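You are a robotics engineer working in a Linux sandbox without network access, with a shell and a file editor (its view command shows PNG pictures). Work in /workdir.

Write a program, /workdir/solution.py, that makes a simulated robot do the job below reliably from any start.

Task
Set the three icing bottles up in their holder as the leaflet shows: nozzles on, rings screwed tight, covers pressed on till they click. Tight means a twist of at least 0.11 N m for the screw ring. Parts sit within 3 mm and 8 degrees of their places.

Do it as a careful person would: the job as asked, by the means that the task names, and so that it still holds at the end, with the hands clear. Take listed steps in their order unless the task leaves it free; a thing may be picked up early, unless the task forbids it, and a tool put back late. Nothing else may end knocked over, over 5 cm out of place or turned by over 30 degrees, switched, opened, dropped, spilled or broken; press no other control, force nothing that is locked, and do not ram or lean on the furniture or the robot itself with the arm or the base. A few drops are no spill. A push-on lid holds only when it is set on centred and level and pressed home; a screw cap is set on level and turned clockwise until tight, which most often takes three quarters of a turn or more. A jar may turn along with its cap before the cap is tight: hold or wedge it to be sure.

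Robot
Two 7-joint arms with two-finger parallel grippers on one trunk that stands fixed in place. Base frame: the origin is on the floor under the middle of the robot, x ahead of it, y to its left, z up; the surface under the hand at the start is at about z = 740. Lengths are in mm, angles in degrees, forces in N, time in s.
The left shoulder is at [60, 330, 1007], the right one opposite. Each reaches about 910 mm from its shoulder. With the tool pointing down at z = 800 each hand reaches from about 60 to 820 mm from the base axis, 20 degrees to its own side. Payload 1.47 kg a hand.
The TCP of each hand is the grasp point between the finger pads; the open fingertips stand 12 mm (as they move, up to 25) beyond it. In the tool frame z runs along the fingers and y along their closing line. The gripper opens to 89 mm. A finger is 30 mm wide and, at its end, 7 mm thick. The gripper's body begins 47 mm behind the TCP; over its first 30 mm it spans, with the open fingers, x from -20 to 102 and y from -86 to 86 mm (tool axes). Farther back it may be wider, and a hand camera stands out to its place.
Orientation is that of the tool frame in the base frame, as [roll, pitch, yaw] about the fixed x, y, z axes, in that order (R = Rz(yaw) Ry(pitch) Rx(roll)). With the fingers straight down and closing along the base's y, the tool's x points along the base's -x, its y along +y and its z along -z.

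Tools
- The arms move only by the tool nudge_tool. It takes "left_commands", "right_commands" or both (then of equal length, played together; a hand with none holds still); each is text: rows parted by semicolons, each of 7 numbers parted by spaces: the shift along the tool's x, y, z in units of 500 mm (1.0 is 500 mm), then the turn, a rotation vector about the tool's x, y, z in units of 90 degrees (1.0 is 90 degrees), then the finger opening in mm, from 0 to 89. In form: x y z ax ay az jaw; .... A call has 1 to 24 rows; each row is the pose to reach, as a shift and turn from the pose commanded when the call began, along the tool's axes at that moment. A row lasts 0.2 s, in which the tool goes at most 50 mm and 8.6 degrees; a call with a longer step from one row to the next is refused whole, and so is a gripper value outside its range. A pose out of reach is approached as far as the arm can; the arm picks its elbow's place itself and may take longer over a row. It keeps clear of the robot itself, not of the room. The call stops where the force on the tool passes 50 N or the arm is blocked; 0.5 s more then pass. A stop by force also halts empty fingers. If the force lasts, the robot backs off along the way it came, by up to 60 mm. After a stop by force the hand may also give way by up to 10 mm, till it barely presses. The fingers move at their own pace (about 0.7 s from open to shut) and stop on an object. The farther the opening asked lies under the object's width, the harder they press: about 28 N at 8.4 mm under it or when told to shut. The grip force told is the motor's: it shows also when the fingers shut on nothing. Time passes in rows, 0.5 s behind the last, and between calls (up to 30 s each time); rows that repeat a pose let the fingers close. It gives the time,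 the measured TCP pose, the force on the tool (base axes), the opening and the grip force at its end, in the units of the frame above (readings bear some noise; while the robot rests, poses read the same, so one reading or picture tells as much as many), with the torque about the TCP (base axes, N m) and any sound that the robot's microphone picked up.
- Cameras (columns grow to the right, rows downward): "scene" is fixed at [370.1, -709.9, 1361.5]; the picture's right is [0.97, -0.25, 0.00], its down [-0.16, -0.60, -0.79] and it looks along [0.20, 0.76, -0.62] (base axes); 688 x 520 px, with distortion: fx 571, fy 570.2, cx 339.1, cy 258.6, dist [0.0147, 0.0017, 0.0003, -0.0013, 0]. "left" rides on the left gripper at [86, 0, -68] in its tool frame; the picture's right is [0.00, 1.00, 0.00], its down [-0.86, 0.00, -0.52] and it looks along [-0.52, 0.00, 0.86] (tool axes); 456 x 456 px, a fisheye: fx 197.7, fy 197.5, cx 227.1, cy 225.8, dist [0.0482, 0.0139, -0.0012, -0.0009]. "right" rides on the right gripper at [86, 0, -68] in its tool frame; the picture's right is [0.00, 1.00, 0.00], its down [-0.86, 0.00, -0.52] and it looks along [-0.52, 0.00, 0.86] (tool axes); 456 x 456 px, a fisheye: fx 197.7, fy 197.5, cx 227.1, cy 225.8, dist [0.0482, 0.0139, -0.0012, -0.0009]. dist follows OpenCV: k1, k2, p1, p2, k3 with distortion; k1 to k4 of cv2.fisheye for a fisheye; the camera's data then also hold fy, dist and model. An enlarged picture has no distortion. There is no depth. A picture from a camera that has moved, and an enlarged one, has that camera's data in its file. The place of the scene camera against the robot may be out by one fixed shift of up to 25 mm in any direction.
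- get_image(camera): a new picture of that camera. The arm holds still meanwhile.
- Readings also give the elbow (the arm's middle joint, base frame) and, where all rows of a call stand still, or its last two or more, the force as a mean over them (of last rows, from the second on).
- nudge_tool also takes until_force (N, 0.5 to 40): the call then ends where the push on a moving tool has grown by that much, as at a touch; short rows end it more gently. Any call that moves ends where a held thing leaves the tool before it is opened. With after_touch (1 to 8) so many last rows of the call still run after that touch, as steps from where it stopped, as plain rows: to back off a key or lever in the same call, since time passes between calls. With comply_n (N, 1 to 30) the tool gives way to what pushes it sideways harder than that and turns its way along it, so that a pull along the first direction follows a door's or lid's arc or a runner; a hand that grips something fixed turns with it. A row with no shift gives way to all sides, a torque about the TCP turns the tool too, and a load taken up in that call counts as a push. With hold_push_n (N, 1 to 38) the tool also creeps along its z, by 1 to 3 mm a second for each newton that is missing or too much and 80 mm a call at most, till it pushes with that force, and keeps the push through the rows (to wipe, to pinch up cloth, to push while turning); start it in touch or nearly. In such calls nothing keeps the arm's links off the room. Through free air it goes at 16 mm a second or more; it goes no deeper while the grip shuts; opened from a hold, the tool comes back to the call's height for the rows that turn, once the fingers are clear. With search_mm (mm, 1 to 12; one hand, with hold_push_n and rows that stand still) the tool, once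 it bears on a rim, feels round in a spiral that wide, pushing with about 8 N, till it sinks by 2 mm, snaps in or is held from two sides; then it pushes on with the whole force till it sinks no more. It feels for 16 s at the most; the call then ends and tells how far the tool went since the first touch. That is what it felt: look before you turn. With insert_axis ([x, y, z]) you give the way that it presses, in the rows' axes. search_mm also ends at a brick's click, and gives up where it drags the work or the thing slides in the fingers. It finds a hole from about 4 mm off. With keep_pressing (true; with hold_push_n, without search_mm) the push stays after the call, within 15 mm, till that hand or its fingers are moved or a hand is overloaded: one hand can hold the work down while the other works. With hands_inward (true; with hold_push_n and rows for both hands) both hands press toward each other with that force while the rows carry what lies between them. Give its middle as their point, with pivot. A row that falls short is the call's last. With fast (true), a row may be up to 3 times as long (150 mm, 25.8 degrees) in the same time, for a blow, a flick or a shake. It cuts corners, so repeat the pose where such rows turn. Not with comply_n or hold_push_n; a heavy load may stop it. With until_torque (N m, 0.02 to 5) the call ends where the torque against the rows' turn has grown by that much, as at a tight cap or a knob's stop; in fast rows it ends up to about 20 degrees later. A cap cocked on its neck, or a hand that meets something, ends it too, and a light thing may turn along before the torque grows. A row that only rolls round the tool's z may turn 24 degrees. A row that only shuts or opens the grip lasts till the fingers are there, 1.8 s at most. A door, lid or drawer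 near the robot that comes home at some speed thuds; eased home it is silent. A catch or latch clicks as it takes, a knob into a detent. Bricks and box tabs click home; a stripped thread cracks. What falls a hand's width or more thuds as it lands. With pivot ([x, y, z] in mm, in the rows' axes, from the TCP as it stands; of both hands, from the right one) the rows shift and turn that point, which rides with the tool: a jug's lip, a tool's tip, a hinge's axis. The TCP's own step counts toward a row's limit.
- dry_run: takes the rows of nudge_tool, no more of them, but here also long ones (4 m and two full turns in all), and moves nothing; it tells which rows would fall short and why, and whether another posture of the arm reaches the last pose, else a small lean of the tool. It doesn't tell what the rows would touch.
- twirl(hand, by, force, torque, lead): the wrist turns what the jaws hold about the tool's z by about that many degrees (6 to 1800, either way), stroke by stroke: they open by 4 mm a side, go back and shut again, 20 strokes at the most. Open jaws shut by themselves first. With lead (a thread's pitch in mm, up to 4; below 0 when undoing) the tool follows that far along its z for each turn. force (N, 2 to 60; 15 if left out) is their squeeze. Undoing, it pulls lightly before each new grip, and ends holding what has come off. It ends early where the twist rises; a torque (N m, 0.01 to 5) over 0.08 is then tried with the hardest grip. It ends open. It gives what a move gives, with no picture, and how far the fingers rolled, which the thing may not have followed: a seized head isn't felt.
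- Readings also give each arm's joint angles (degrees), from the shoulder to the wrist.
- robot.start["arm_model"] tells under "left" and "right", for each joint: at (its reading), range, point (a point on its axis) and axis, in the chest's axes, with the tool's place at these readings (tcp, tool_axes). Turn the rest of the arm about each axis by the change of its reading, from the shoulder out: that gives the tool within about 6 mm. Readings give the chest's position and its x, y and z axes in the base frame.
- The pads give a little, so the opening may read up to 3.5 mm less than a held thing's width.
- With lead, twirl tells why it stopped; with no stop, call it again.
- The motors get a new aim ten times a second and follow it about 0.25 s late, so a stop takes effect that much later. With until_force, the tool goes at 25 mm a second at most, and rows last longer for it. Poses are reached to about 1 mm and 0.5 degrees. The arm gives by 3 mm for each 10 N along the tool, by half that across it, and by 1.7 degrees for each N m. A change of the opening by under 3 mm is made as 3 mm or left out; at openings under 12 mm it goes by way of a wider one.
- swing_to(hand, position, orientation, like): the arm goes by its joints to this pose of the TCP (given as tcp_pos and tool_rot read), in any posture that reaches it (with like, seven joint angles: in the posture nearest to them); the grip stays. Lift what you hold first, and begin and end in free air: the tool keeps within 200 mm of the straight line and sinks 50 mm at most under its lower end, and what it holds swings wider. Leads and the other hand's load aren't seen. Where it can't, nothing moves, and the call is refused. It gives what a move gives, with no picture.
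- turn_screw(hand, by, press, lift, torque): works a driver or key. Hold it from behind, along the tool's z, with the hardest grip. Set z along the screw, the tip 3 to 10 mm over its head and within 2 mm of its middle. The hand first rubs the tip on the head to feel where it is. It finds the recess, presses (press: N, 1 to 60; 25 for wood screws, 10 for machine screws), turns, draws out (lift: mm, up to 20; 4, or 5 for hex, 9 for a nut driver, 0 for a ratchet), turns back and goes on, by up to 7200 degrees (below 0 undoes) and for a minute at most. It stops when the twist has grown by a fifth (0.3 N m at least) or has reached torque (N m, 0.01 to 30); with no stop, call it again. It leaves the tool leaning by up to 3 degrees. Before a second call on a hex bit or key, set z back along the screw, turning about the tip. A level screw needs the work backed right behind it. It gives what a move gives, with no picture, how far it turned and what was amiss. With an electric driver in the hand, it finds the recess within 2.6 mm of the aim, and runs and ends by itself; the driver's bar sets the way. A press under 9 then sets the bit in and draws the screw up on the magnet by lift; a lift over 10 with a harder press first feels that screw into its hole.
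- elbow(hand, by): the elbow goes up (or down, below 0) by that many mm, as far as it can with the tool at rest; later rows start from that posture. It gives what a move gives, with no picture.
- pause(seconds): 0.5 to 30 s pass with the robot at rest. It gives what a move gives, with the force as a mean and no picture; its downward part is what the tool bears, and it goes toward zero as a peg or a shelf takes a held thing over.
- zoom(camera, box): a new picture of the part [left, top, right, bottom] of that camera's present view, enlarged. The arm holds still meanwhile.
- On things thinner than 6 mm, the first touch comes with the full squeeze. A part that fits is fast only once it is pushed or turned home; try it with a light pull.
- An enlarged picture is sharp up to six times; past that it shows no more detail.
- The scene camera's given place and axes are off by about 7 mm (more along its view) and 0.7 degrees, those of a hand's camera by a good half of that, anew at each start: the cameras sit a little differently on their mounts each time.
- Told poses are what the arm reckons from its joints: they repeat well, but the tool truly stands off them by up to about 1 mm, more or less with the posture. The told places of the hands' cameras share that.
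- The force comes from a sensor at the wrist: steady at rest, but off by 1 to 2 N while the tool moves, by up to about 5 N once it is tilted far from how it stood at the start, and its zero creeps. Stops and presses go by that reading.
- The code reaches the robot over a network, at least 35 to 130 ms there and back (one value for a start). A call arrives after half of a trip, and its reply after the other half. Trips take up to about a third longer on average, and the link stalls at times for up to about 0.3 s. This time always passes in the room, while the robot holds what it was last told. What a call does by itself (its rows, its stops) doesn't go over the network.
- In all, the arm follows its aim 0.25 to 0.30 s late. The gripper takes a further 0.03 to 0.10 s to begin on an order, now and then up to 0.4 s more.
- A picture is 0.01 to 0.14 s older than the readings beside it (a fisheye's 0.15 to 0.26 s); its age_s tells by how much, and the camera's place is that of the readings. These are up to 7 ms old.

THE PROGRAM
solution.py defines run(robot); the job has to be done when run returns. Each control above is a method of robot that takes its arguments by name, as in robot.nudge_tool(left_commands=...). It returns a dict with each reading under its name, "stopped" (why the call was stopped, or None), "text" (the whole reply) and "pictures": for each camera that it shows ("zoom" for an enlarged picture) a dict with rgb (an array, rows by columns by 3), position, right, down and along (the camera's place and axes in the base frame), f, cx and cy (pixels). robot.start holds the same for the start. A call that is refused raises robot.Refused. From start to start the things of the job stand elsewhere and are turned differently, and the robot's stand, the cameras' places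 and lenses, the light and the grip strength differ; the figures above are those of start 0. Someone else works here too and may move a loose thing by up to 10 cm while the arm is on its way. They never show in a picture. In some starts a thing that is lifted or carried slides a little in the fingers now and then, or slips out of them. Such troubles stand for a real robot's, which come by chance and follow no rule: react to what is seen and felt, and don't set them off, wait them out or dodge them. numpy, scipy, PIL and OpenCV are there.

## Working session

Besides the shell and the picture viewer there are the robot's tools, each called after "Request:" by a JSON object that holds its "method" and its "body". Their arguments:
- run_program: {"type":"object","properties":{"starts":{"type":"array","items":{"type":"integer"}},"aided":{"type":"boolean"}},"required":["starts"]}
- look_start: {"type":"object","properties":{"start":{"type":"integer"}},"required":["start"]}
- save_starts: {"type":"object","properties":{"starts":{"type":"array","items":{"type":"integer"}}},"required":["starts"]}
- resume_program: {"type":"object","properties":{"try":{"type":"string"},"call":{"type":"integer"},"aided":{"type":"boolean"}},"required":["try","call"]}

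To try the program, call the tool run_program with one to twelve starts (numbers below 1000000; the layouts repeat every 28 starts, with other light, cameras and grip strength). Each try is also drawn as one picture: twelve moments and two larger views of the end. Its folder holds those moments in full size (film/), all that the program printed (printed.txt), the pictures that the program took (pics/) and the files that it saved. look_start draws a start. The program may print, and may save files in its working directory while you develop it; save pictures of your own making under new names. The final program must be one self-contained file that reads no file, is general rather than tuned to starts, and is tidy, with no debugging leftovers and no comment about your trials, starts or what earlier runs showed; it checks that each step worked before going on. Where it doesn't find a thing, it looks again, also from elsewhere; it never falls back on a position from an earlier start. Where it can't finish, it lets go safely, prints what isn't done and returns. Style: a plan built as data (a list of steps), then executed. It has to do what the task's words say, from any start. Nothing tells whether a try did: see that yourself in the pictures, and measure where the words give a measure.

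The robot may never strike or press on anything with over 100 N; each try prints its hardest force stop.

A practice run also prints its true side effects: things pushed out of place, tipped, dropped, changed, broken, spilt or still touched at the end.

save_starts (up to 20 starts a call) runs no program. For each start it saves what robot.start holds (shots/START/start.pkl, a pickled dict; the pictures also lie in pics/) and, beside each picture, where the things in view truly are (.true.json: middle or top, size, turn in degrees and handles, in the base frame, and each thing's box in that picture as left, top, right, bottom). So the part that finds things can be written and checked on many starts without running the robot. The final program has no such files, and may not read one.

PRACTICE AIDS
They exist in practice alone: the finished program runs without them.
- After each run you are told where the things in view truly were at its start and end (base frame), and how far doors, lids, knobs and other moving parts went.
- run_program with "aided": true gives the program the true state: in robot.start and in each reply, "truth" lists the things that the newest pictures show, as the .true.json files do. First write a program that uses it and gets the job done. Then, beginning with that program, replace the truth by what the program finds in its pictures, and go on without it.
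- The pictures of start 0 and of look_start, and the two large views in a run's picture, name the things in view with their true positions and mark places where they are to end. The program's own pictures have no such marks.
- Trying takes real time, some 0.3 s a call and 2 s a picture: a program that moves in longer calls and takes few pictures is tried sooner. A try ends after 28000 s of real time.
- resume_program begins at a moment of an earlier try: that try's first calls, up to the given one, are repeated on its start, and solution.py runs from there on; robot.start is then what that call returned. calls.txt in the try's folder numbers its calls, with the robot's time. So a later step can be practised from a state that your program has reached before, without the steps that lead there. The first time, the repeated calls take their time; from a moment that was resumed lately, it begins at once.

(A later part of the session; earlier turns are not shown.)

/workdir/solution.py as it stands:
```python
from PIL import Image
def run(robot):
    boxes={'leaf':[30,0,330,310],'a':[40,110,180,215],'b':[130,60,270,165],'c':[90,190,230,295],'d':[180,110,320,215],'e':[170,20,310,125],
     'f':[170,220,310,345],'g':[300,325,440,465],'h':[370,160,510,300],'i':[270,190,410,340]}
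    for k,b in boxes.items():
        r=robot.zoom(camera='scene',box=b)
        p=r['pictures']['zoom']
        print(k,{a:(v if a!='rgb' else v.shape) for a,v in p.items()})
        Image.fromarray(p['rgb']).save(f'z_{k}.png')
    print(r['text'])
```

```bash
cd /workdir; ls runs/003_start1 runs/003_start1/*; python3 -c "
from PIL import Image
W=Image.new('RGB',(688*3,516*2))
for i,k in enumerate('abcde'+'i'):
    W.paste(Image.open(f'runs/003_start1/z_{k}.png'),(688*(i%3),516*(i//3)))
W.save('/tmp/m.png')
W=Image.new('RGB',(688*3,516))
for i,k in enumerate('fgh'):
    W.paste(Image.open(f'runs/003_start1/z_{k}.png'),(688*(i%3),516*(i//3)))
W.save('/tmp/m2.png')
"
```

```text
runs/003_start1/calls.txt
runs/003_start1/film.png
runs/003_start1/printed.txt
runs/003_start1/solution.py
runs/003_start1/z_a.png
runs/003_start1/z_b.png
runs/003_start1/z_c.png
runs/003_start1/z_d.png
runs/003_start1/z_e.png
runs/003_start1/z_f.png
runs/003_start1/z_g.png
runs/003_start1/z_h.png
runs/003_start1/z_i.png
runs/003_start1/z_leaf.png

runs/003_start1:
calls.txt
film
film.png
pics
printed.txt
solution.py
z_a.png
z_b.png
z_c.png
z_d.png
z_e.png
z_f.png
z_g.png
z_h.png
z_i.png
z_leaf.png

runs/003_start1/film:
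00_0s.png
01_0s.png
02_0s.png
03_0s.png
04_0s.png
05_0s.png
06_3s.png
07_3s.png
08_3s.png
09_3s.png
10_3s.png
11_3s.png

runs/003_start1/pics:
000_left.json
000_left.png
000_right.json
000_right.png
000_scene.json
000_scene.png
001_zoom.json
001_zoom.png
002_zoom.json
002_zoom.png
003_zoom.json
003_zoom.png
004_zoom.json
004_zoom.png
005_zoom.json
005_zoom.png
006_zoom.json
006_zoom.png
007_zoom.json
007_zoom.png
008_zoom.json
008_zoom.png
009_zoom.json
009_zoom.png
010_zoom.json
010_zoom.png
```

View /tmp/m.png

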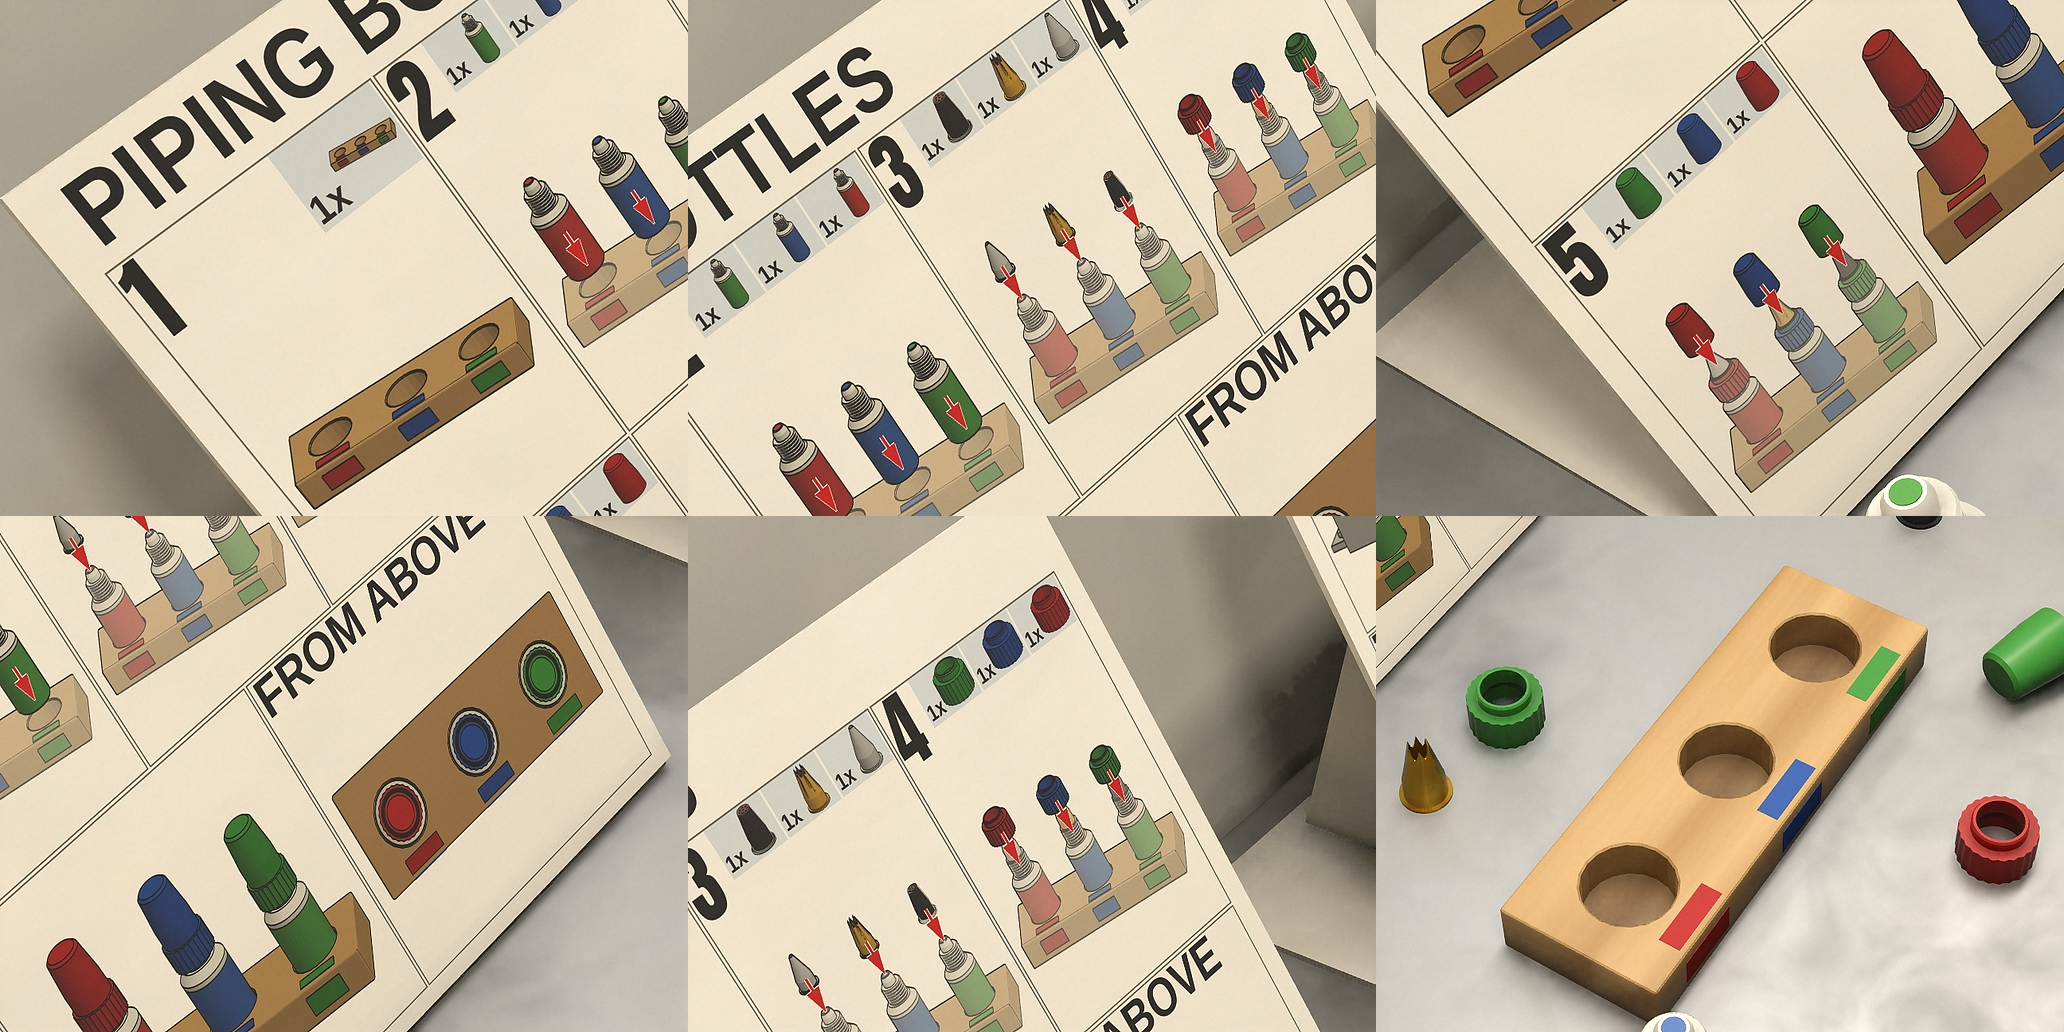

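View /tmp/m2.png

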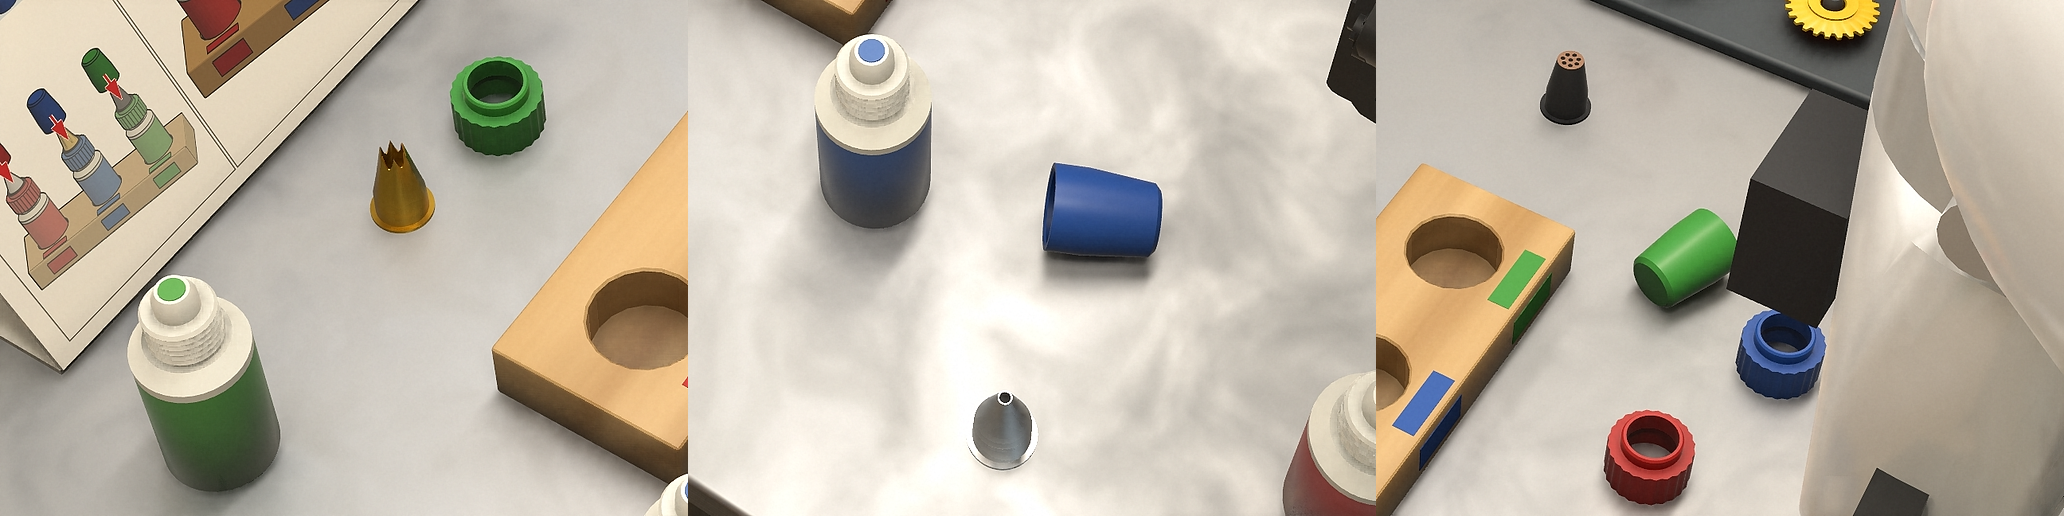

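```bash
mkdir -p /workdir/dev; cd /workdir
cat > dev/base.py <<'E'
import numpy as np, cv2, json, pickle
from scipy.spatial.transform import Rotation as Rot
from PIL import Image
Z=np.array([0,0,1.])
SH={'left':np.array([60,330,1007.]),'right':np.array([60,-330,1007.])}
def unit(v): v=np.asarray(v,float); return v/np.linalg.norm(v)
def tool_R(head,lean=0.):
    """tool x (camera side) towards heading; lean>0 tips the fingers towards heading (camera on top)"""
    h=np.array([np.cos(np.radians(head)),np.sin(np.radians(head)),0]); l=np.radians(lean)
    z=-Z*np.cos(l)+h*np.sin(l); x=h*np.cos(l)+Z*np.sin(l)
    return np.column_stack([x,np.cross(z,x),z])
class Arm:
    def __init__(s,model,chest,axes):
        s.at=np.array(model['at']); s.rng=np.array(model['range']); A=np.array(axes).T
        s.pt=np.array(model['point'])@A.T+chest; s.ax=np.array(model['axis'])@A.T
        s.ax/=np.linalg.norm(s.ax,axis=1)[:,None]
        s.tcp=A@np.array(model['tcp'])+chest; s.R=A@np.array(model['tool_axes']).T
    def fk(s,q):
        R=np.eye(3); t=np.zeros(3); P=[];A=[]
        for i in range(7):
            P.append(R@s.pt[i]+t); A.append(R@s.ax[i])
            Ri=cv2.Rodrigues(s.ax[i]*np.radians(q[i]-s.at[i]))[0]
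            t=t+R@(s.pt[i]-Ri@s.pt[i]); R=R@Ri
        return R@s.tcp+t,R@s.R,np.array(P),np.array(A)
class Bot:
    def __init__(s,robot):
        s.r=robot; s.st=dict(robot.start); s.jaw={h:min(89,s.st[h+'_grip_width']+.3) for h in SH}
        s.last=robot.start
    def call(s,name,**k):
        r=getattr(s.r,name)(**k); s.st.update({a:b for a,b in r.items()}); s.last=r; return r
    def pose(s,h): return np.array(s.st[h+'_tcp_pos']),Rot.from_euler('xyz',s.st[h+'_tool_rot'],degrees=True).as_matrix()
    def rows(s,h,poses,jaw):
        p0,R0=s.pose(h); out=[]
        for p,R in poses:
            out.append(' '.join(f'{v:.5f}' for v in [*(R0.T@(p-p0)/500),*(Rot.from_matrix(R0.T@R).as_rotvec()/(np.pi/2)),jaw]))
        return ';'.join(out)
    def move(s,h,p=None,R=None,jaw=None,step=40,astep=8,hold=1,**k):
        if jaw is not None: s.jaw[h]=jaw
        for it in range(6):
            p0,R0=s.pose(h); p1=p0 if p is None else np.array(p,float); R1=R0 if R is None else R
            rv=Rot.from_matrix(R0.T@R1).as_rotvec()
            n=max(1,int(np.ceil(max(np.linalg.norm(p1-p0)/step,np.degrees(np.linalg.norm(rv))/astep))))
            m=min(n,24-hold)
            poses=[(p0+(p1-p0)*i/n,R0@Rot.from_rotvec(rv*i/n).as_matrix()) for i in range(1,m+1)]
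            if m==n: poses+=[poses[-1]]*hold
            r=s.call('nudge_tool',**{h+'_commands':s.rows(h,poses,s.jaw[h])},**k)
            if m==n or r['stopped']: break
        return r
    def show(s,h,tag=''):
        st=s.st
        print(f"{tag:14s} t={st['time']} p={st[h+'_tcp_pos']} r={st[h+'_tool_rot']} F={st[h+'_ft_force']} T={st[h+'_wrist_torque']} w={st[h+'_grip_width']} gf={st[h+'_finger_force']} q={[round(v) for v in st[h+'_joint angles']]} stop={s.last.get('stopped')}", *[f'{k}={v}' for k,v in s.last.items() if 'sound' in k])
def project(pic,P):
    P=np.atleast_2d(P)-pic['position']; x=P@np.array(pic['right']);y=P@np.array(pic['down']);z=P@np.array(pic['along'])
    d=pic.get('dist'); 
    if pic.get('model')=='fisheye':
        r=np.hypot(x,y)+1e-9; th=np.arctan2(r,z); k=th*(1+d[0]*th**2+d[1]*th**4+d[2]*th**6+d[3]*th**8)/r; u,v=x*k,y*k
    else:
        u,v=x/z,y/z
        if d is not None:
            r2=u*u+v*v; k=1+d[0]*r2+d[1]*r2*r2; u,v=u*k+2*d[2]*u*v+d[3]*(r2+2*u*u),v*k+d[2]*(r2+2*v*v)+2*d[3]*u*v
    return np.column_stack([u*pic['f']+pic['cx'],v*pic.get('fy',pic['f'])+pic['cy']])
E
cat > dev/e1.py <<'E'
def run(robot):
    import time
    b=Bot(robot)
    print(robot.start.get('truth'))
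    h='left'
    t=time.time(); r=b.move(h,[420,180,1000],tool_R(-100)); b.show(h); print(time.time()-t, r['text'], list(r.keys()), list(r['pictures'].keys()))
    t=time.time(); r=b.move(h,[420,180,1000],tool_R(-20)); b.show(h); print(time.time()-t)
    r=b.call('dry_run',left_commands='0.8 0 0.3 0 0 0 89'); print(r['text'],list(r.keys()))
    for box in ([128,128,328,328],[0,0,456,456],[0,150,150,300],[190,260,266,336]):
        t=time.time(); r=robot.zoom(camera='left',box=box); print(time.time()-t,{a:(v if a!='rgb' else v.shape) for a,v in r['pictures']['zoom'].items()})
    print(r['text'],list(r.keys()))
    t=time.time(); r=robot.get_image(camera='left'); print(time.time()-t,r['text'],list(r.keys()))
    r=robot.pause(seconds=1); print(r['text'])
E
cat dev/base.py dev/e1.py > solution.py
```

```text
(no output)
```

Request:
{"method": "run_program", "body": {"starts": [1], "aided": true}}

```text
start 1: the program ran to its end; ended at 8 s after 9 calls; force stops 0; side effects: none; picture: runs/004_start1/film.png
truly, at the start (base frame, mm): bottle holder middle [648.0, -85.0, 755.0], turned -90.0 degrees; icing bottle middle [353.0, 107.0, 791.0], turned 120.0 degrees; round nozzle middle [471.0, 150.0, 758.0], turned -74.0 degrees; icing bottle middle [566.0, 88.0, 791.0], turned 111.0 degrees; star nozzle middle [775.0, -10.0, 759.0], turned 76.0 degrees; icing bottle middle [764.0, 117.0, 791.0], turned 53.0 degrees; grass nozzle middle [661.0, -310.0, 756.0], turned 64.0 degrees; screw ring middle [521.0, -125.0, 753.0], turned -102.0 degrees; nozzle cover middle [466.0, -279.0, 756.0], turned 154.0 degrees; screw ring middle [496.0, -210.0, 753.0], turned 84.0 degrees; nozzle cover middle [479.0, 60.0, 756.0], turned -154.0 degrees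; screw ring middle [768.0, -69.0, 753.0], turned -102.0 degrees; nozzle cover middle [558.0, -232.0, 756.0], turned 69.0 degrees; stitch wheel middle [568.0, -428.0, 763.0], turned -90.0 degrees; wavy wheel middle [658.0, -428.0, 763.0], turned -90.0 degrees; edge wheel middle [568.0, -512.0, 763.0], turned -90.0 degrees
truly, at the end (base frame, mm): bottle holder middle [648.0, -85.0, 755.0], turned -90.0 degrees; icing bottle middle [353.0, 107.0, 791.0], turned 120.0 degrees; round nozzle middle [471.0, 150.0, 758.0], turned -74.0 degrees; icing bottle middle [566.0, 88.0, 791.0], turned 111.0 degrees; star nozzle middle [775.0, -10.0, 759.0], turned 76.0 degrees; icing bottle middle [764.0, 117.0, 791.0], turned 53.0 degrees; grass nozzle middle [661.0, -310.0, 756.0], turned 64.0 degrees; screw ring middle [521.0, -125.0, 753.0], turned -102.0 degrees; nozzle cover middle [466.0, -279.0, 756.0], turned 154.0 degrees; screw ring middle [496.0, -210.0, 753.0], turned 84.0 degrees; nozzle cover middle [479.0, 60.0, 756.0], turned -154.0 degrees; screw ring middle [768.0, -69.0, 753.0], turned -102.0 degrees; nozzle cover middle [558.0, -232.0, 756.0], turned 69.0 degrees; folded blue t-shirt middle [588.0, 371.0, 771.0], turned -89.0 degrees; folded blue t-shirt middle [598.0, 375.0, 750.0], turned -91.0 degrees; stitch wheel middle [568.0, -428.0, 763.0], turned -90.0 degrees
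2] F=[-0.2, 0.2, 0.0] T=[-0.03, -0.03, 0.0] w=88.9 gf=0.0 q=[23, -17, 0, 129, 0, 68, 2] stop=None
3.78821063041687
left hand would fall short: row 1 (row 1: the arm is stretched; short by 80.0 mm and 0.0 degrees; no clear posture reaches the last pose from here; it does with the tool turned by [-10.0, -28.0, 0.0] degrees about the base axes) ['stopped', 'text', 'left hand would fall short', 'truth', 'pictures']
1.7274065017700195 {'position': array([ 500.8,  150.3, 1068.2]), 'right': array([-0.3451, -0.9385,  0.003 ]), 'down': array([-0.8028,  0.2969,  0.5172]), 'along': array([-0.4862,  0.1761, -0.8559]), 'f': 383.6, 'cx': 225.3, 'cy': 221.9, 'age_s': 0.259, 'rgb': (456, 456, 3)}
1.6597068309783936 {'position': array([ 500.8,  150.3, 1068.2]), 'right': array([-0.3454, -0.9384,  0.003 ]), 'down': array([-0.8027,  0.2971,  0.5171]), 'along': array([-0.4862,  0.1763, -0.8559]), 'f': 106.3, 'cx': 227.8, 'cy': 227.8, 'age_s': 0.236, 'rgb': (456, 456, 3)}
1.0522549152374268 {'position': array([ 500.8,  150.2, 1068.2]), 'right': array([-0.3455, -0.9383,  0.003 ]), 'down': array([-0.8027,  0.2972,  0.5171]), 'along': array([-0.4861,  0.1763, -0.856 ]), 'f': 106.3, 'cx': 227.8, 'cy': 227.8, 'age_s': 0.246, 'rgb': (456, 456, 3)}
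1.0467135906219482 {'position': array([ 500.8,  150.2, 1068.2]), 'right': array([-0.3456, -0.9383,  0.003 ]), 'down': array([-0.8026,  0.2973,  0.5171]), 'along': array([-0.4861,  0.1764, -0.856 ]), 'f': 1023.5, 'cx': 222.5, 'cy': -178.6, 'age_s': 0.257, 'rgb': (456, 456, 3)}
5.18 times; it has an f, cx and cy of its own ['stopped', 'text', '5.18 times; it has an f, cx and cy of its own', 'truth', 'pictures']
1.1542809009552002 taken ['stopped', 'text', 'taken', 'truth', 'pictures']
time: 8.3
left_tcp_pos: [420.0, 180.4, 1000.1]
left_tool_rot: [179.8, -0.1, -20.3]
left_ft_force: [-0.1, -0.1, -0.2]
left_mean force: [0.03, 0.05, -0.11]
left_wrist_torque: [0.02, -0.02, 0.0]
left_grip_width: 88.9
left_finger_force: 0.0
left_joint angles: [22.8, -16.6, -0.3, 128.5, 0.1, 67.9, 2.2]
left_elbow: [28.9, 342.9, 1303.0]
right_tcp_pos: [430.6, -263.9, 1074.0]
right_tool_rot: [-180.0, 0.0, -179.9]
right_ft_force: [0.1, -0.1, 0.1]
right_mean force: [-0.03, 0.04, 0.07]
right_wrist_torque: [0.01, 0.02, 0.0]
right_grip_width: 88.9
right_finger_force: 0.2
right_joint angles: [89.9, -45.7, -53.4, 116.5, -35.2, 94.0, -136.2]
right_elbow: [102.2, -518.1, 1234.0]
chest position: [0.1, -0.1, 1007.1]
chest axes: [[1.0, 0.0, 0.0], [0.0, 1.0, 0.0], [0.0, 0.0, 1.0]]
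```

```bash
cd /workdir; d=$(ls -d runs/* | tail -1); echo $d; cut -c1-700 $d/printed.txt; cat $d/calls.txt | cut -c1-200; ls $d/pics
```

```text
runs/004_start1
[{'name': 'bottle holder', 'centre': [648.0, -85.0, 755.0], 'size': [255.0, 85.0, 30.0], 'yaw': -90.0, 'tilt': 0, 'foot_top_z': [740.0, 770.0]}, {'name': 'icing bottle', 'centre': [353.0, 107.0, 791.0], 'size': [44.0, 44.0, 102.0], 'yaw': 120.0, 'tilt': 0, 'foot_top_z': [740.0, 842.0]}, {'name': 'round nozzle', 'centre': [471.0, 150.0, 758.0], 'size': [26.0, 26.0, 36.0], 'yaw': -74.0, 'tilt': 0, 'foot_top_z': [740.0, 776.0]}, {'name': 'icing bottle', 'centre': [566.0, 88.0, 791.0], 'size': [44.0, 44.0, 102.0], 'yaw': 111.0, 'tilt': 0, 'foot_top_z': [740.0, 842.0]}, {'name': 'star nozzle', 'centre': [775.0, -10.0, 759.0], 'size': [26.0, 26.0, 38.0], 'yaw': 76.0, 'tilt': 0, 'foot_top_z': [740.
               t=3.0 p=[419.9, 179.8, 1000.0] r=[179.9, -0.1, -100.0] F=[0.1, -0.1, 0.1] T=[0.01, 0.01, 0.0] w=88.9 gf=0.1 q=[34, -17, -10, 128, -3, 68, -75] stop=None
4.147391080856323 time: 3.0
left_tcp_pos: [419.9, 179.8, 1000.0]
left_tool_rot: [179.9, -0.1, -100.0]
left_ft_force: [0.1, -0.1, 0.1]
left_wrist_torque: [0.01, 0.01, 0.0]
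left_grip_width: 88.9
left_finger_force: 0.1
left_joint angles: [33.6, -16.6, -9.9, 128.3, -2.9, 68.2, -74.8]
left_elbow: [36.0, 355.9, 1302.9]
right_tcp_pos: [430.6, -263.9, 1074.0]
right_tool_rot: [-180.0, 0.0, -179.9]
right_ft_force: [0.0, -0.1, 0.1]
right_wrist_torque: [0.02, 0.0, 0.0]
right_grip_width: 88.9
right_finger_force: 0.1
right_joint angles: [89.9, -45.7, -53.4, 116.5, -35.2, 94.0, -136.2]
right_elbow: [102.2, -518.1, 1234.0]
left joints allow a turn about the tool's z of: [150.0, -260.0]
chest position: [0.1, -0.1, 1007.1]
chest axes: [[1.0, 0.0, 0.0], [0.0, 1.0, 0.0], [0.0, 0.0, 1.0]] ['stopped', 'text', 'time', 'left_tcp_pos', 'left_tool_rot', 'left_ft_force', 'left_wrist_torque', 'left_grip_width', 'left_finger_force', 'left_joint angles', 'left_elbow', 'right_tcp_pos', 'right_tool_rot', 'right_ft_force', 'right_wrist_torque', 'right_grip_width', 'right_finger_force', 'right_joint angles', 'right_elbow', "left joints allow a turn about the tool's z of", 'chest position', 'chest axes', 'truth', 'pictures'] []
               t=6.1 p=[419.9, 180.5, 1000.1] r=[179.8, -0.1, -20.2] F=[-0.2, 0.2, 0.0] T=[-0.03, -0.03, 0.0] w=88.9 gf=0.0 q=[23, -17, 0, 129, 0, 68, 2] stop=None
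3.78821063041687
left hand would fall short: row 1 (row 1: the arm is stretched; short by 80.0 mm and 0.0 degrees; no clear posture reaches the last pose from here; it does with the tool turned by [-10.0, -28.0, 0.0] degrees about the base axes) ['stopped', 'text', 'left hand would fall short', 'truth', 'pictures']
1.7274065017700195 {'position': array([ 500.8,  150.3, 1068.2]), 'right': array([-0.3451, -0.9385,  0.003 ]), 'down': array([-0.8028,  0.2969,  0.5172]), 'along': array([-0.4862,  0.1761, -0.8559]), 'f': 383.6, 'cx': 225.3, 'cy': 221.9, 'age_s': 0.259, 'rgb': (456, 456, 3)}
1.6597068309783936 {'position': array([ 500.8,  150.3, 1068.2]), 'right': array([-0.3454, -0.9384,  0.003 ]), 'down': array([-0.8027,  0.2971,  0.5171]), 'along': array([-0.4862,  0.1763, -0.8559]), 'f': 106.3, 'cx': 227.8, 'cy': 227.8, 'age_s': 0.236, 'rgb': (456, 456, 3)}
1.0522549152374268 {'position': array([ 500.8,  150.2, 1068.2]), 'right': array([-0.3455, -0.9383,  0.003 ]), 'down': array([-0.8027,  0.2972,  0.5171]), 'along': array([-0.4861,  0.1763, -0.856 ]), 'f': 106.3, 'cx': 227.8, 'cy': 227.8, 'age_s': 0.246, 'rgb': (456, 456, 3)}
1.0467135906219482 {'position': array([ 500.8,  150.2, 1068.2]), 'right': array([-0.3456, -0.9383,  0.003 ]), 'down': array([-0.8026,  0.2973,  0.5171]), 'along': array([-0.4861,  0.1764, -0.856 ]), 'f': 1023.5, 'cx': 222.5, 'cy': -178.6, 'age_s': 0.257, 'rgb': (456, 456, 3)}
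5.18 times; it has an f, cx and cy of its own ['stopped', 'text', '5.18 times; it has an f, cx and cy of its own', 'truth', 'pictures']
1.1542809009552002 taken ['stopped', 'text', 'taken', 'truth', 'pictures']
time: 8.3
left_tcp_pos: [420.0, 180.4, 1000.1]
left_tool_rot: [179.8, -0.1, -20.3]
left_ft_force: [-0.1, -0.1, -0.2]
left_mean force: [0.03, 0.05, -0.11]
left_wrist_torque: [0.02, -0.02, 0.0]
left_grip_width: 88.9
left_finger_force: 0.0
left_joint angles: [22.8, -16.6, -0.3, 128.5, 0.1, 67.9, 2.2]
left_elbow: [28.9, 342.9, 1303.0]
right_tcp_pos: [430.6, -263.9, 1074.0]
right_tool_rot: [-180.0, 0.0, -179.9]
right_ft_force: [0.1, -0.1, 0.1]
right_mean force: [-0.03, 0.04, 0.07]
right_wrist_torque: [0.01, 0.02, 0.0]
right_grip_width: 88.9
right_finger_force: 0.2
right_joint angles: [89.9, -45.7, -53.4, 116.5, -35.2, 94.0, -136.2]
right_elbow: [102.2, -518.1, 1234.0]
chest position: [0.1, -0.1, 1007.1]
chest axes: [[1.0, 0.0, 0.0], [0.0, 1.0, 0.0], [0.0, 0.0, 1.0]]
1 3.0 s nudge_tool
2 6.1 s nudge_tool
3 6.2 s dry_run
4 6.3 s zoom
5 6.4 s zoom
6 6.5 s zoom
7 6.6 s zoom
8 6.7 s get_image
9 8.3 s pause
000_left.json
000_left.png
000_right.json
000_right.png
000_scene.json
000_scene.png
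005_zoom.json
005_zoom.png
006_zoom.json
006_zoom.png
007_zoom.json
007_zoom.png
008_zoom.json
008_zoom.png
009_left.json
009_left.png
```

```bash
cd /workdir; cat > dev/mont.py <<'E'
import sys
from PIL import Image, ImageDraw
# usage: mont.py cols scale files...
cols=int(sys.argv[1]); sc=float(sys.argv[2]); fs=sys.argv[3:]
ims=[Image.open(f).convert('RGB') for f in fs]
ims=[i.resize((int(i.width*sc),int(i.height*sc)),Image.LANCZOS) for i in ims]
w=max(i.width for i in ims); h=max(i.height for i in ims)
W=Image.new('RGB',(w*cols,h*((len(ims)+cols-1)//cols)))
for k,i in enumerate(ims):
    ImageDraw.Draw(i).text((3,3),fs[k].split('/')[-1][:30],fill=(255,0,255))
    W.paste(i,(w*(k%cols),h*(k//cols)))
W.save('/tmp/m.png')
E
d=runs/004_start1; python3 dev/mont.py 3 1 $d/pics/00[5689]*.png $d/film/11*
```

```text
(no output)
```

View /tmp/m.png

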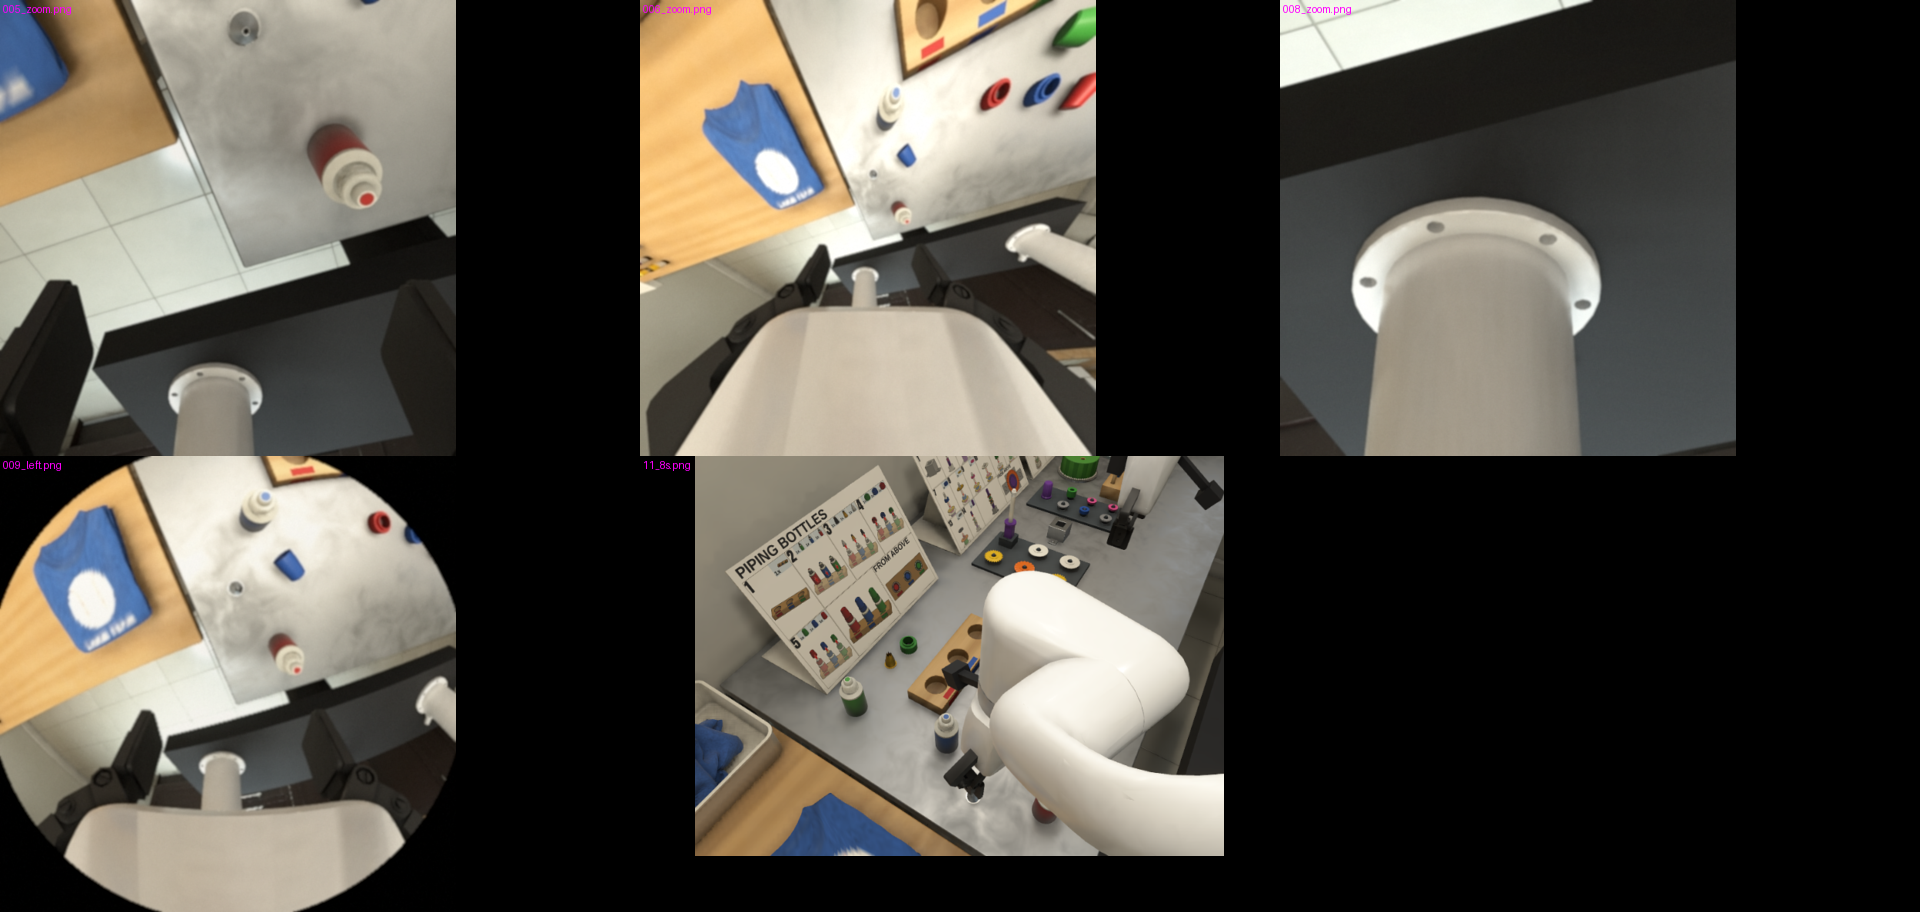

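```bash
cd /workdir; cat >> dev/base.py <<'E'
LOG=[]
_print=print
def print(*a):
    with open('log.txt','a') as f: f.write(' '.join(str(x) for x in a)+'\n')
CAMP=np.array([86,0,-68.]); CAMA=np.array([[0,1,0],[-.8559,0,-.5172],[-.5172,0,.8559]])
def campic(b,h):
    p,R=b.pose(h); d=dict(b.r.start['pictures'][h]); d['position']=p+R@CAMP; d['right'],d['down'],d['along']=(R@CAMA.T).T; return d
def zoom_at(b,cam,P,rad,name=None):
    pic=b.r.start['pictures']['scene'] if cam=='scene' else campic(b,cam)
    u=project(pic,P)[0]; r=max(pic['f']*rad/np.linalg.norm(np.array(P)-pic['position']),pic['rgb'].shape[1]/12)
    z=b.r.zoom(camera=cam,box=[int(u[0]-r),int(u[1]-r),int(u[0]+r),int(u[1]+r)])['pictures']['zoom']
    if name:
        Image.fromarray(z['rgb']).save(name+'.png'); pickle.dump((z,{k:v for k,v in b.st.items() if k!='pictures'}),open(name+'.pkl','wb'))
    return z
def truth(r):
    th=[t for t in r['truth'] if any(k in t['name'] for k in ('bottle','nozzle','screw ring'))]
    if len(th)!=13: return th
    names='holder bottleR nozzleR bottleB nozzleB bottleG nozzleG ringR coverR ringB coverB ringG coverG'.split()
    return dict(zip(names,th))
E
cat > dev/e2.py <<'E'
def run(robot):
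    b=Bot(robot); T=truth(robot.start); h='left'
    b.move('right',[420,-260,1020],tool_R(-90)); b.show('right')
    Rr=tool_R(-90,-59); P=np.array([480,80,960.])
    b.move('right',P+[0,-230,-10]-Rr@CAMP,Rr); b.show('right')
    b.move(h,P+[0,0,0],tool_R(-90,0)); b.show(h)
    b.move(h,P+[0,0,0],tool_R(0,0)); b.show(h)
    zoom_at(b,'right',P+[0,0,70],150,'g_side')
    zoom_at(b,'right',P+[0,0,0],50,'g_side2')
    b.move(h,P+[0,0,0],tool_R(90,0)); b.show(h)
    for j in (89,60,0):
        b.move(h,jaw=j,hold=4); b.show(h,f'jaw{j}')
        zoom_at(b,'right',P+[0,0,50],110,f'g_front{j}')
    for n,z,j in [('bottleG',812,0),('nozzleB',772,0),('nozzleG',772,0),('nozzleR',772,0),('ringG',772,0),('coverG',768,0)]:
        c=np.array(T[n]['centre']); c[2]=z
        R=tool_R(0)
        if n=='coverG': R=tool_R(T[n]['yaw']-90)
        if n=='coverG': R=tool_R(-60); R=tool_R(T[n]['yaw']-180) 
        b.move(h,[c[0],c[1],900],R,jaw=70); 
        if n=='coverG': zoom_at(b,h,T[n]['centre'],40,n+'_pre'); 
        b.move(h,c,R); b.show(h,n); b.move(h,jaw=j,hold=0); b.show(h,n+' shut')
        b.move(h,c+[0,0,130]); b.move(h,P,tool_R(90)); b.show(h,n+' up')
        zoom_at(b,'right',P+[0,0,-22 if 'bottle' in n else -10],62 if 'bottle' in n else 30,n+'_side')
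        if 'bottle' in n: zoom_at(b,'right',P+[0,0,12],30,n+'_side2')
        zoom_at(b,h,P+[0,0,-15],45,n+'_own')
        if n in('nozzleB','ringG'):
            b.move(h,P,tool_R(90,-50)); b.show(h,n+' tilt'); zoom_at(b,'right',P+[0,-15,-10],30,n+'_under')
        if n=='coverG':
            b.move(h,P,tool_R(0,0)); b.show(h,n+' tilt'); zoom_at(b,'right',P+[0,0,-10],30,n+'_b')
            b.move(h,P,tool_R(-90,0)); b.show(h,n+' tilt'); zoom_at(b,'right',P+[0,0,-10],30,n+'_c')
        b.move(h,c+[0,0,130],R); b.move(h,c+[0,0,1]); b.move(h,jaw=70,hold=0); b.move(h,[c[0],c[1],900])
E
cat dev/base.py dev/e2.py > solution.py
```

```text
(no output)
```

Request:
{"method": "run_program", "body": {"starts": [0], "aided": true}}

```text
start 0: the program crashed; ended at 10 s after 5 calls; force stops 0; side effects: none; picture: runs/005_start0/film.png
truly, at the start (base frame, mm): bottle holder middle [583.0, -33.0, 755.0], turned -77.0 degrees; icing bottle middle [702.0, -19.0, 791.0], turned 134.0 degrees; round nozzle middle [406.0, -76.0, 758.0], turned -54.0 degrees; icing bottle middle [716.0, 154.0, 791.0], turned 59.0 degrees; star nozzle middle [470.0, 100.0, 759.0], turned -79.0 degrees; icing bottle middle [359.0, 27.0, 791.0], turned 150.0 degrees; grass nozzle middle [517.0, 227.0, 756.0], turned 128.0 degrees; screw ring middle [418.0, -331.0, 753.0], turned -176.0 degrees; nozzle cover middle [680.0, -254.0, 756.0], turned -167.0 degrees; screw ring middle [591.0, -225.0, 753.0], turned 128.0 degrees; nozzle cover middle [707.0, -172.0, 756.0], turned 127.0 degrees; screw ring middle [430.0, -216.0, 753.0], turned 11.0 degrees; nozzle cover middle [456.0, -135.0, 756.0], turned 103.0 degrees; stitch wheel middle [518.0, -378.0, 763.0], turned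 -90.0 degrees; wavy wheel middle [608.0, -378.0, 763.0], turned -90.0 degrees; edge wheel middle [518.0, -462.0, 763.0], turned -90.0 degrees
truly, at the end (base frame, mm): bottle holder middle [583.0, -33.0, 755.0], turned -77.0 degrees; icing bottle middle [702.0, -19.0, 791.0], turned 134.0 degrees; round nozzle middle [406.0, -76.0, 758.0], turned -54.0 degrees; icing bottle middle [716.0, 154.0, 791.0], turned 59.0 degrees; star nozzle middle [470.0, 100.0, 759.0], turned -79.0 degrees; icing bottle middle [359.0, 27.0, 791.0], turned 150.0 degrees; grass nozzle middle [517.0, 227.0, 756.0], turned 128.0 degrees; screw ring middle [418.0, -331.0, 753.0], turned -176.0 degrees; nozzle cover middle [680.0, -254.0, 756.0], turned -167.0 degrees; screw ring middle [591.0, -225.0, 753.0], turned 128.0 degrees; nozzle cover middle [707.0, -172.0, 756.0], turned 127.0 degrees; screw ring middle [430.0, -216.0, 753.0], turned 11.0 degrees; nozzle cover middle [456.0, -135.0, 756.0], turned 103.0 degrees; stitch wheel middle [518.0, -378.0, 763.0], turned -90.0 degrees; wavy wheel middle [608.0, -378.0, 763.0], turned -90.0 degrees; edge wheel middle [518.0, -462.0, 763.0], turned -90.0 degrees
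Traceback (most recent call last):
  File "solution.py", line 88, in run
    zoom_at(b,'right',P+[0,0,70],150,'g_side')
    ~~~~~~~^^^^^^^^^^^^^^^^^^^^^^^^^^^^^^^^^^^
  File "solution.py", line 72, in zoom_at
    z=b.r.zoom(camera=cam,box=[int(u[0]-r),int(u[1]-r),int(u[0]+r),int(u[1]+r)])['pictures']['zoom']
      ~~~~~~~~^^^^^^^^^^^^^^^^^^^^^^^^^^^^^^^^^^^^^^^^^^^^^^^^^^^^^^^^^^^^^^^^^^
Refused: 477 is not a number from 0 to 456
```

```bash
cd /workdir; d=$(ls -d runs/* | tail -1); echo $d; cut -c1-200 $d/log.txt; ls $d/*.png
```

```text
runs/005_start0
               t=3.0 p=[418.6, -256.3, 1022.1] r=[179.8, 0.1, -99.3] F=[0.1, 0.0, 0.3] T=[0.0, 0.01, 0.0] w=88.7 gf=0.1 q=[152, -110, -25, 118, -77, 156, -176] stop=None
               t=3.9 p=[418.7, -256.3, 1021.8] r=[179.9, 0.0, -99.4] F=[0.2, 0.0, 0.4] T=[0.0, 0.03, 0.0] w=88.7 gf=0.1 q=[151, -110, -25, 118, -77, 156, -175] stop=None
               t=7.1 p=[479.8, 79.6, 960.1] r=[-180.0, 0.3, -90.3] F=[0.0, -0.1, -0.1] T=[0.0, 0.01, 0.0] w=88.7 gf=0.1 q=[39, 4, -8, 113, 0, 63, -60] stop=None
               t=10.3 p=[479.9, 80.4, 959.9] r=[179.9, -0.1, 0.4] F=[0.0, 0.1, -0.1] T=[-0.02, 0.01, 0.01] w=88.7 gf=0.0 q=[40, 4, -10, 114, 1, 62, 30] stop=None
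runs/005_start0/film.png
```

```bash
cd /workdir; cat >> dev/base.py <<'E'
def ik(arm,h,p,R,q0=None,iters=60):
    if q0 is None:
        d=p-R[:,2]*247-SH[h]; az=np.degrees(np.arctan2(d[1],d[0])); sg=-1 if h=='left' else 1
        q0=np.array([sg*az,0,0,110,0,70,0.]); R0=arm.fk(q0)[1]
        x=R0.T@Rot.align_vectors([R0[:,2]],[R[:,2]])[0].apply(R[:,0]); q0[6]=sg*np.degrees(np.arctan2(x[1],x[0]))
    q=np.array(q0,float)
    for i in range(iters):
        t,Rt,P,A=arm.fk(q)
        e=np.r_[p-t,200*Rot.from_matrix(R@Rt.T).as_rotvec()]
        if np.linalg.norm(e)<.05 and i>10: break
        J=np.vstack([np.cross(A,t-P).T,200*A.T])
        Ji=J.T@np.linalg.inv(J@J.T+100*np.eye(6))
        n=np.zeros(7); n[2]=-np.radians(q[2])*.3*(i<10)
        dq=Ji@(e-J@n)+n; dq*=min(1,.3/np.abs(dq).max())
        q=np.clip(q+np.degrees(dq),arm.rng[:,0]+2,arm.rng[:,1]-2)
    return q,np.linalg.norm(e)
def swing(b,h,p,R):
    s=b.r.start
    if not hasattr(b,'arm'): b.arm={k:Arm(s['arm_model'][k],np.array(s['chest position']),s['chest axes']) for k in SH}
    q,e=ik(b.arm[h],h,np.array(p,float),R); print('  ik',np.round(q),round(e,2))
    return b.call('swing_to',hand=h,position=[float(v) for v in p],orientation=Rot.from_matrix(R).as_euler('xyz',degrees=True).tolist(),like=q.tolist())
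E
python3 - <<'E'
s=open('/workdir/dev/base.py').read()
s=s.replace("box=[int(u[0]-r),int(u[1]-r),int(u[0]+r),int(u[1]+r)]","box=[max(0,int(u[0]-r)),max(0,int(u[1]-r)),min(pic['rgb'].shape[1],int(u[0]+r)),min(pic['rgb'].shape[0],int(u[1]+r))]")
open('/workdir/dev/base.py','w').write(s)
s=open('/workdir/dev/e2.py').read()
s=s.replace("    b.move('right',[420,-260,1020],tool_R(-90)); b.show('right')\n","")
s=s.replace("b.move('right',P+[0,-230,-10]-Rr@CAMP,Rr)","swing(b,'right',P+[0,-250,-10]-Rr@CAMP,Rr)")
s=s.replace("    b.move(h,P+[0,0,0],tool_R(-90,0)); b.show(h)\n    b.move(h,P+[0,0,0],tool_R(0,0))","    swing(b,h,P,tool_R(0,0))")
open('/workdir/dev/e2.py','w').write(s)
E
cat dev/base.py dev/e2.py > solution.py
```

```text
(no output)
```

Request:
{"method": "run_program", "body": {"starts": [0], "aided": true}}

```text
start 0: the program ran to its end; ended at 140 s after 87 calls; force stops 5, the hardest at 58 N; side effects: none; picture: runs/006_start0/film.png
truly, at the start (base frame, mm): bottle holder middle [583.0, -33.0, 755.0], turned -77.0 degrees; icing bottle middle [702.0, -19.0, 791.0], turned 134.0 degrees; round nozzle middle [406.0, -76.0, 758.0], turned -54.0 degrees; icing bottle middle [716.0, 154.0, 791.0], turned 59.0 degrees; star nozzle middle [470.0, 100.0, 759.0], turned -79.0 degrees; icing bottle middle [359.0, 27.0, 791.0], turned 150.0 degrees; grass nozzle middle [517.0, 227.0, 756.0], turned 128.0 degrees; screw ring middle [418.0, -331.0, 753.0], turned -176.0 degrees; nozzle cover middle [680.0, -254.0, 756.0], turned -167.0 degrees; screw ring middle [591.0, -225.0, 753.0], turned 128.0 degrees; nozzle cover middle [707.0, -172.0, 756.0], turned 127.0 degrees; screw ring middle [430.0, -216.0, 753.0], turned 11.0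 degrees; nozzle cover middle [456.0, -135.0, 756.0], turned 103.0 degrees; stitch wheel middle [518.0, -378.0, 763.0], turned -90.0 degrees; wavy wheel middle [608.0, -378.0, 763.0], turned -90.0 degrees; edge wheel middle [518.0, -462.0, 763.0], turned -90.0 degrees
truly, at the end (base frame, mm): bottle holder middle [583.0, -33.0, 755.0], turned -77.0 degrees; icing bottle middle [702.0, -19.0, 791.0], turned 134.0 degrees; round nozzle middle [406.0, -76.0, 758.0], turned -54.0 degrees; icing bottle middle [716.0, 154.0, 791.0], turned 59.0 degrees; star nozzle middle [471.0, 99.0, 759.0], turned -77.0 degrees; icing bottle middle [359.0, 27.0, 791.0], turned 151.0 degrees; grass nozzle middle [518.0, 227.0, 756.0], turned 129.0 degrees; screw ring middle [418.0, -331.0, 753.0], turned -176.0 degrees; nozzle cover middle [680.0, -254.0, 756.0], turned -167.0 degrees; screw ring middle [591.0, -225.0, 753.0], turned 128.0 degrees; nozzle cover middle [707.0, -172.0, 756.0], turned 127.0 degrees; screw ring middle [430.0, -216.0, 753.0], turned 11.0 degrees; nozzle cover middle [433.0, -139.0, 756.0], turned -178.0 degrees; stitch wheel middle [518.0, -378.0, 763.0], turned -90.0 degrees; wavy wheel middle [608.0, -378.0, 763.0], turned -90.0 degrees; edge wheel middle [518.0, -462.0, 763.0], turned -90.0 degrees
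```

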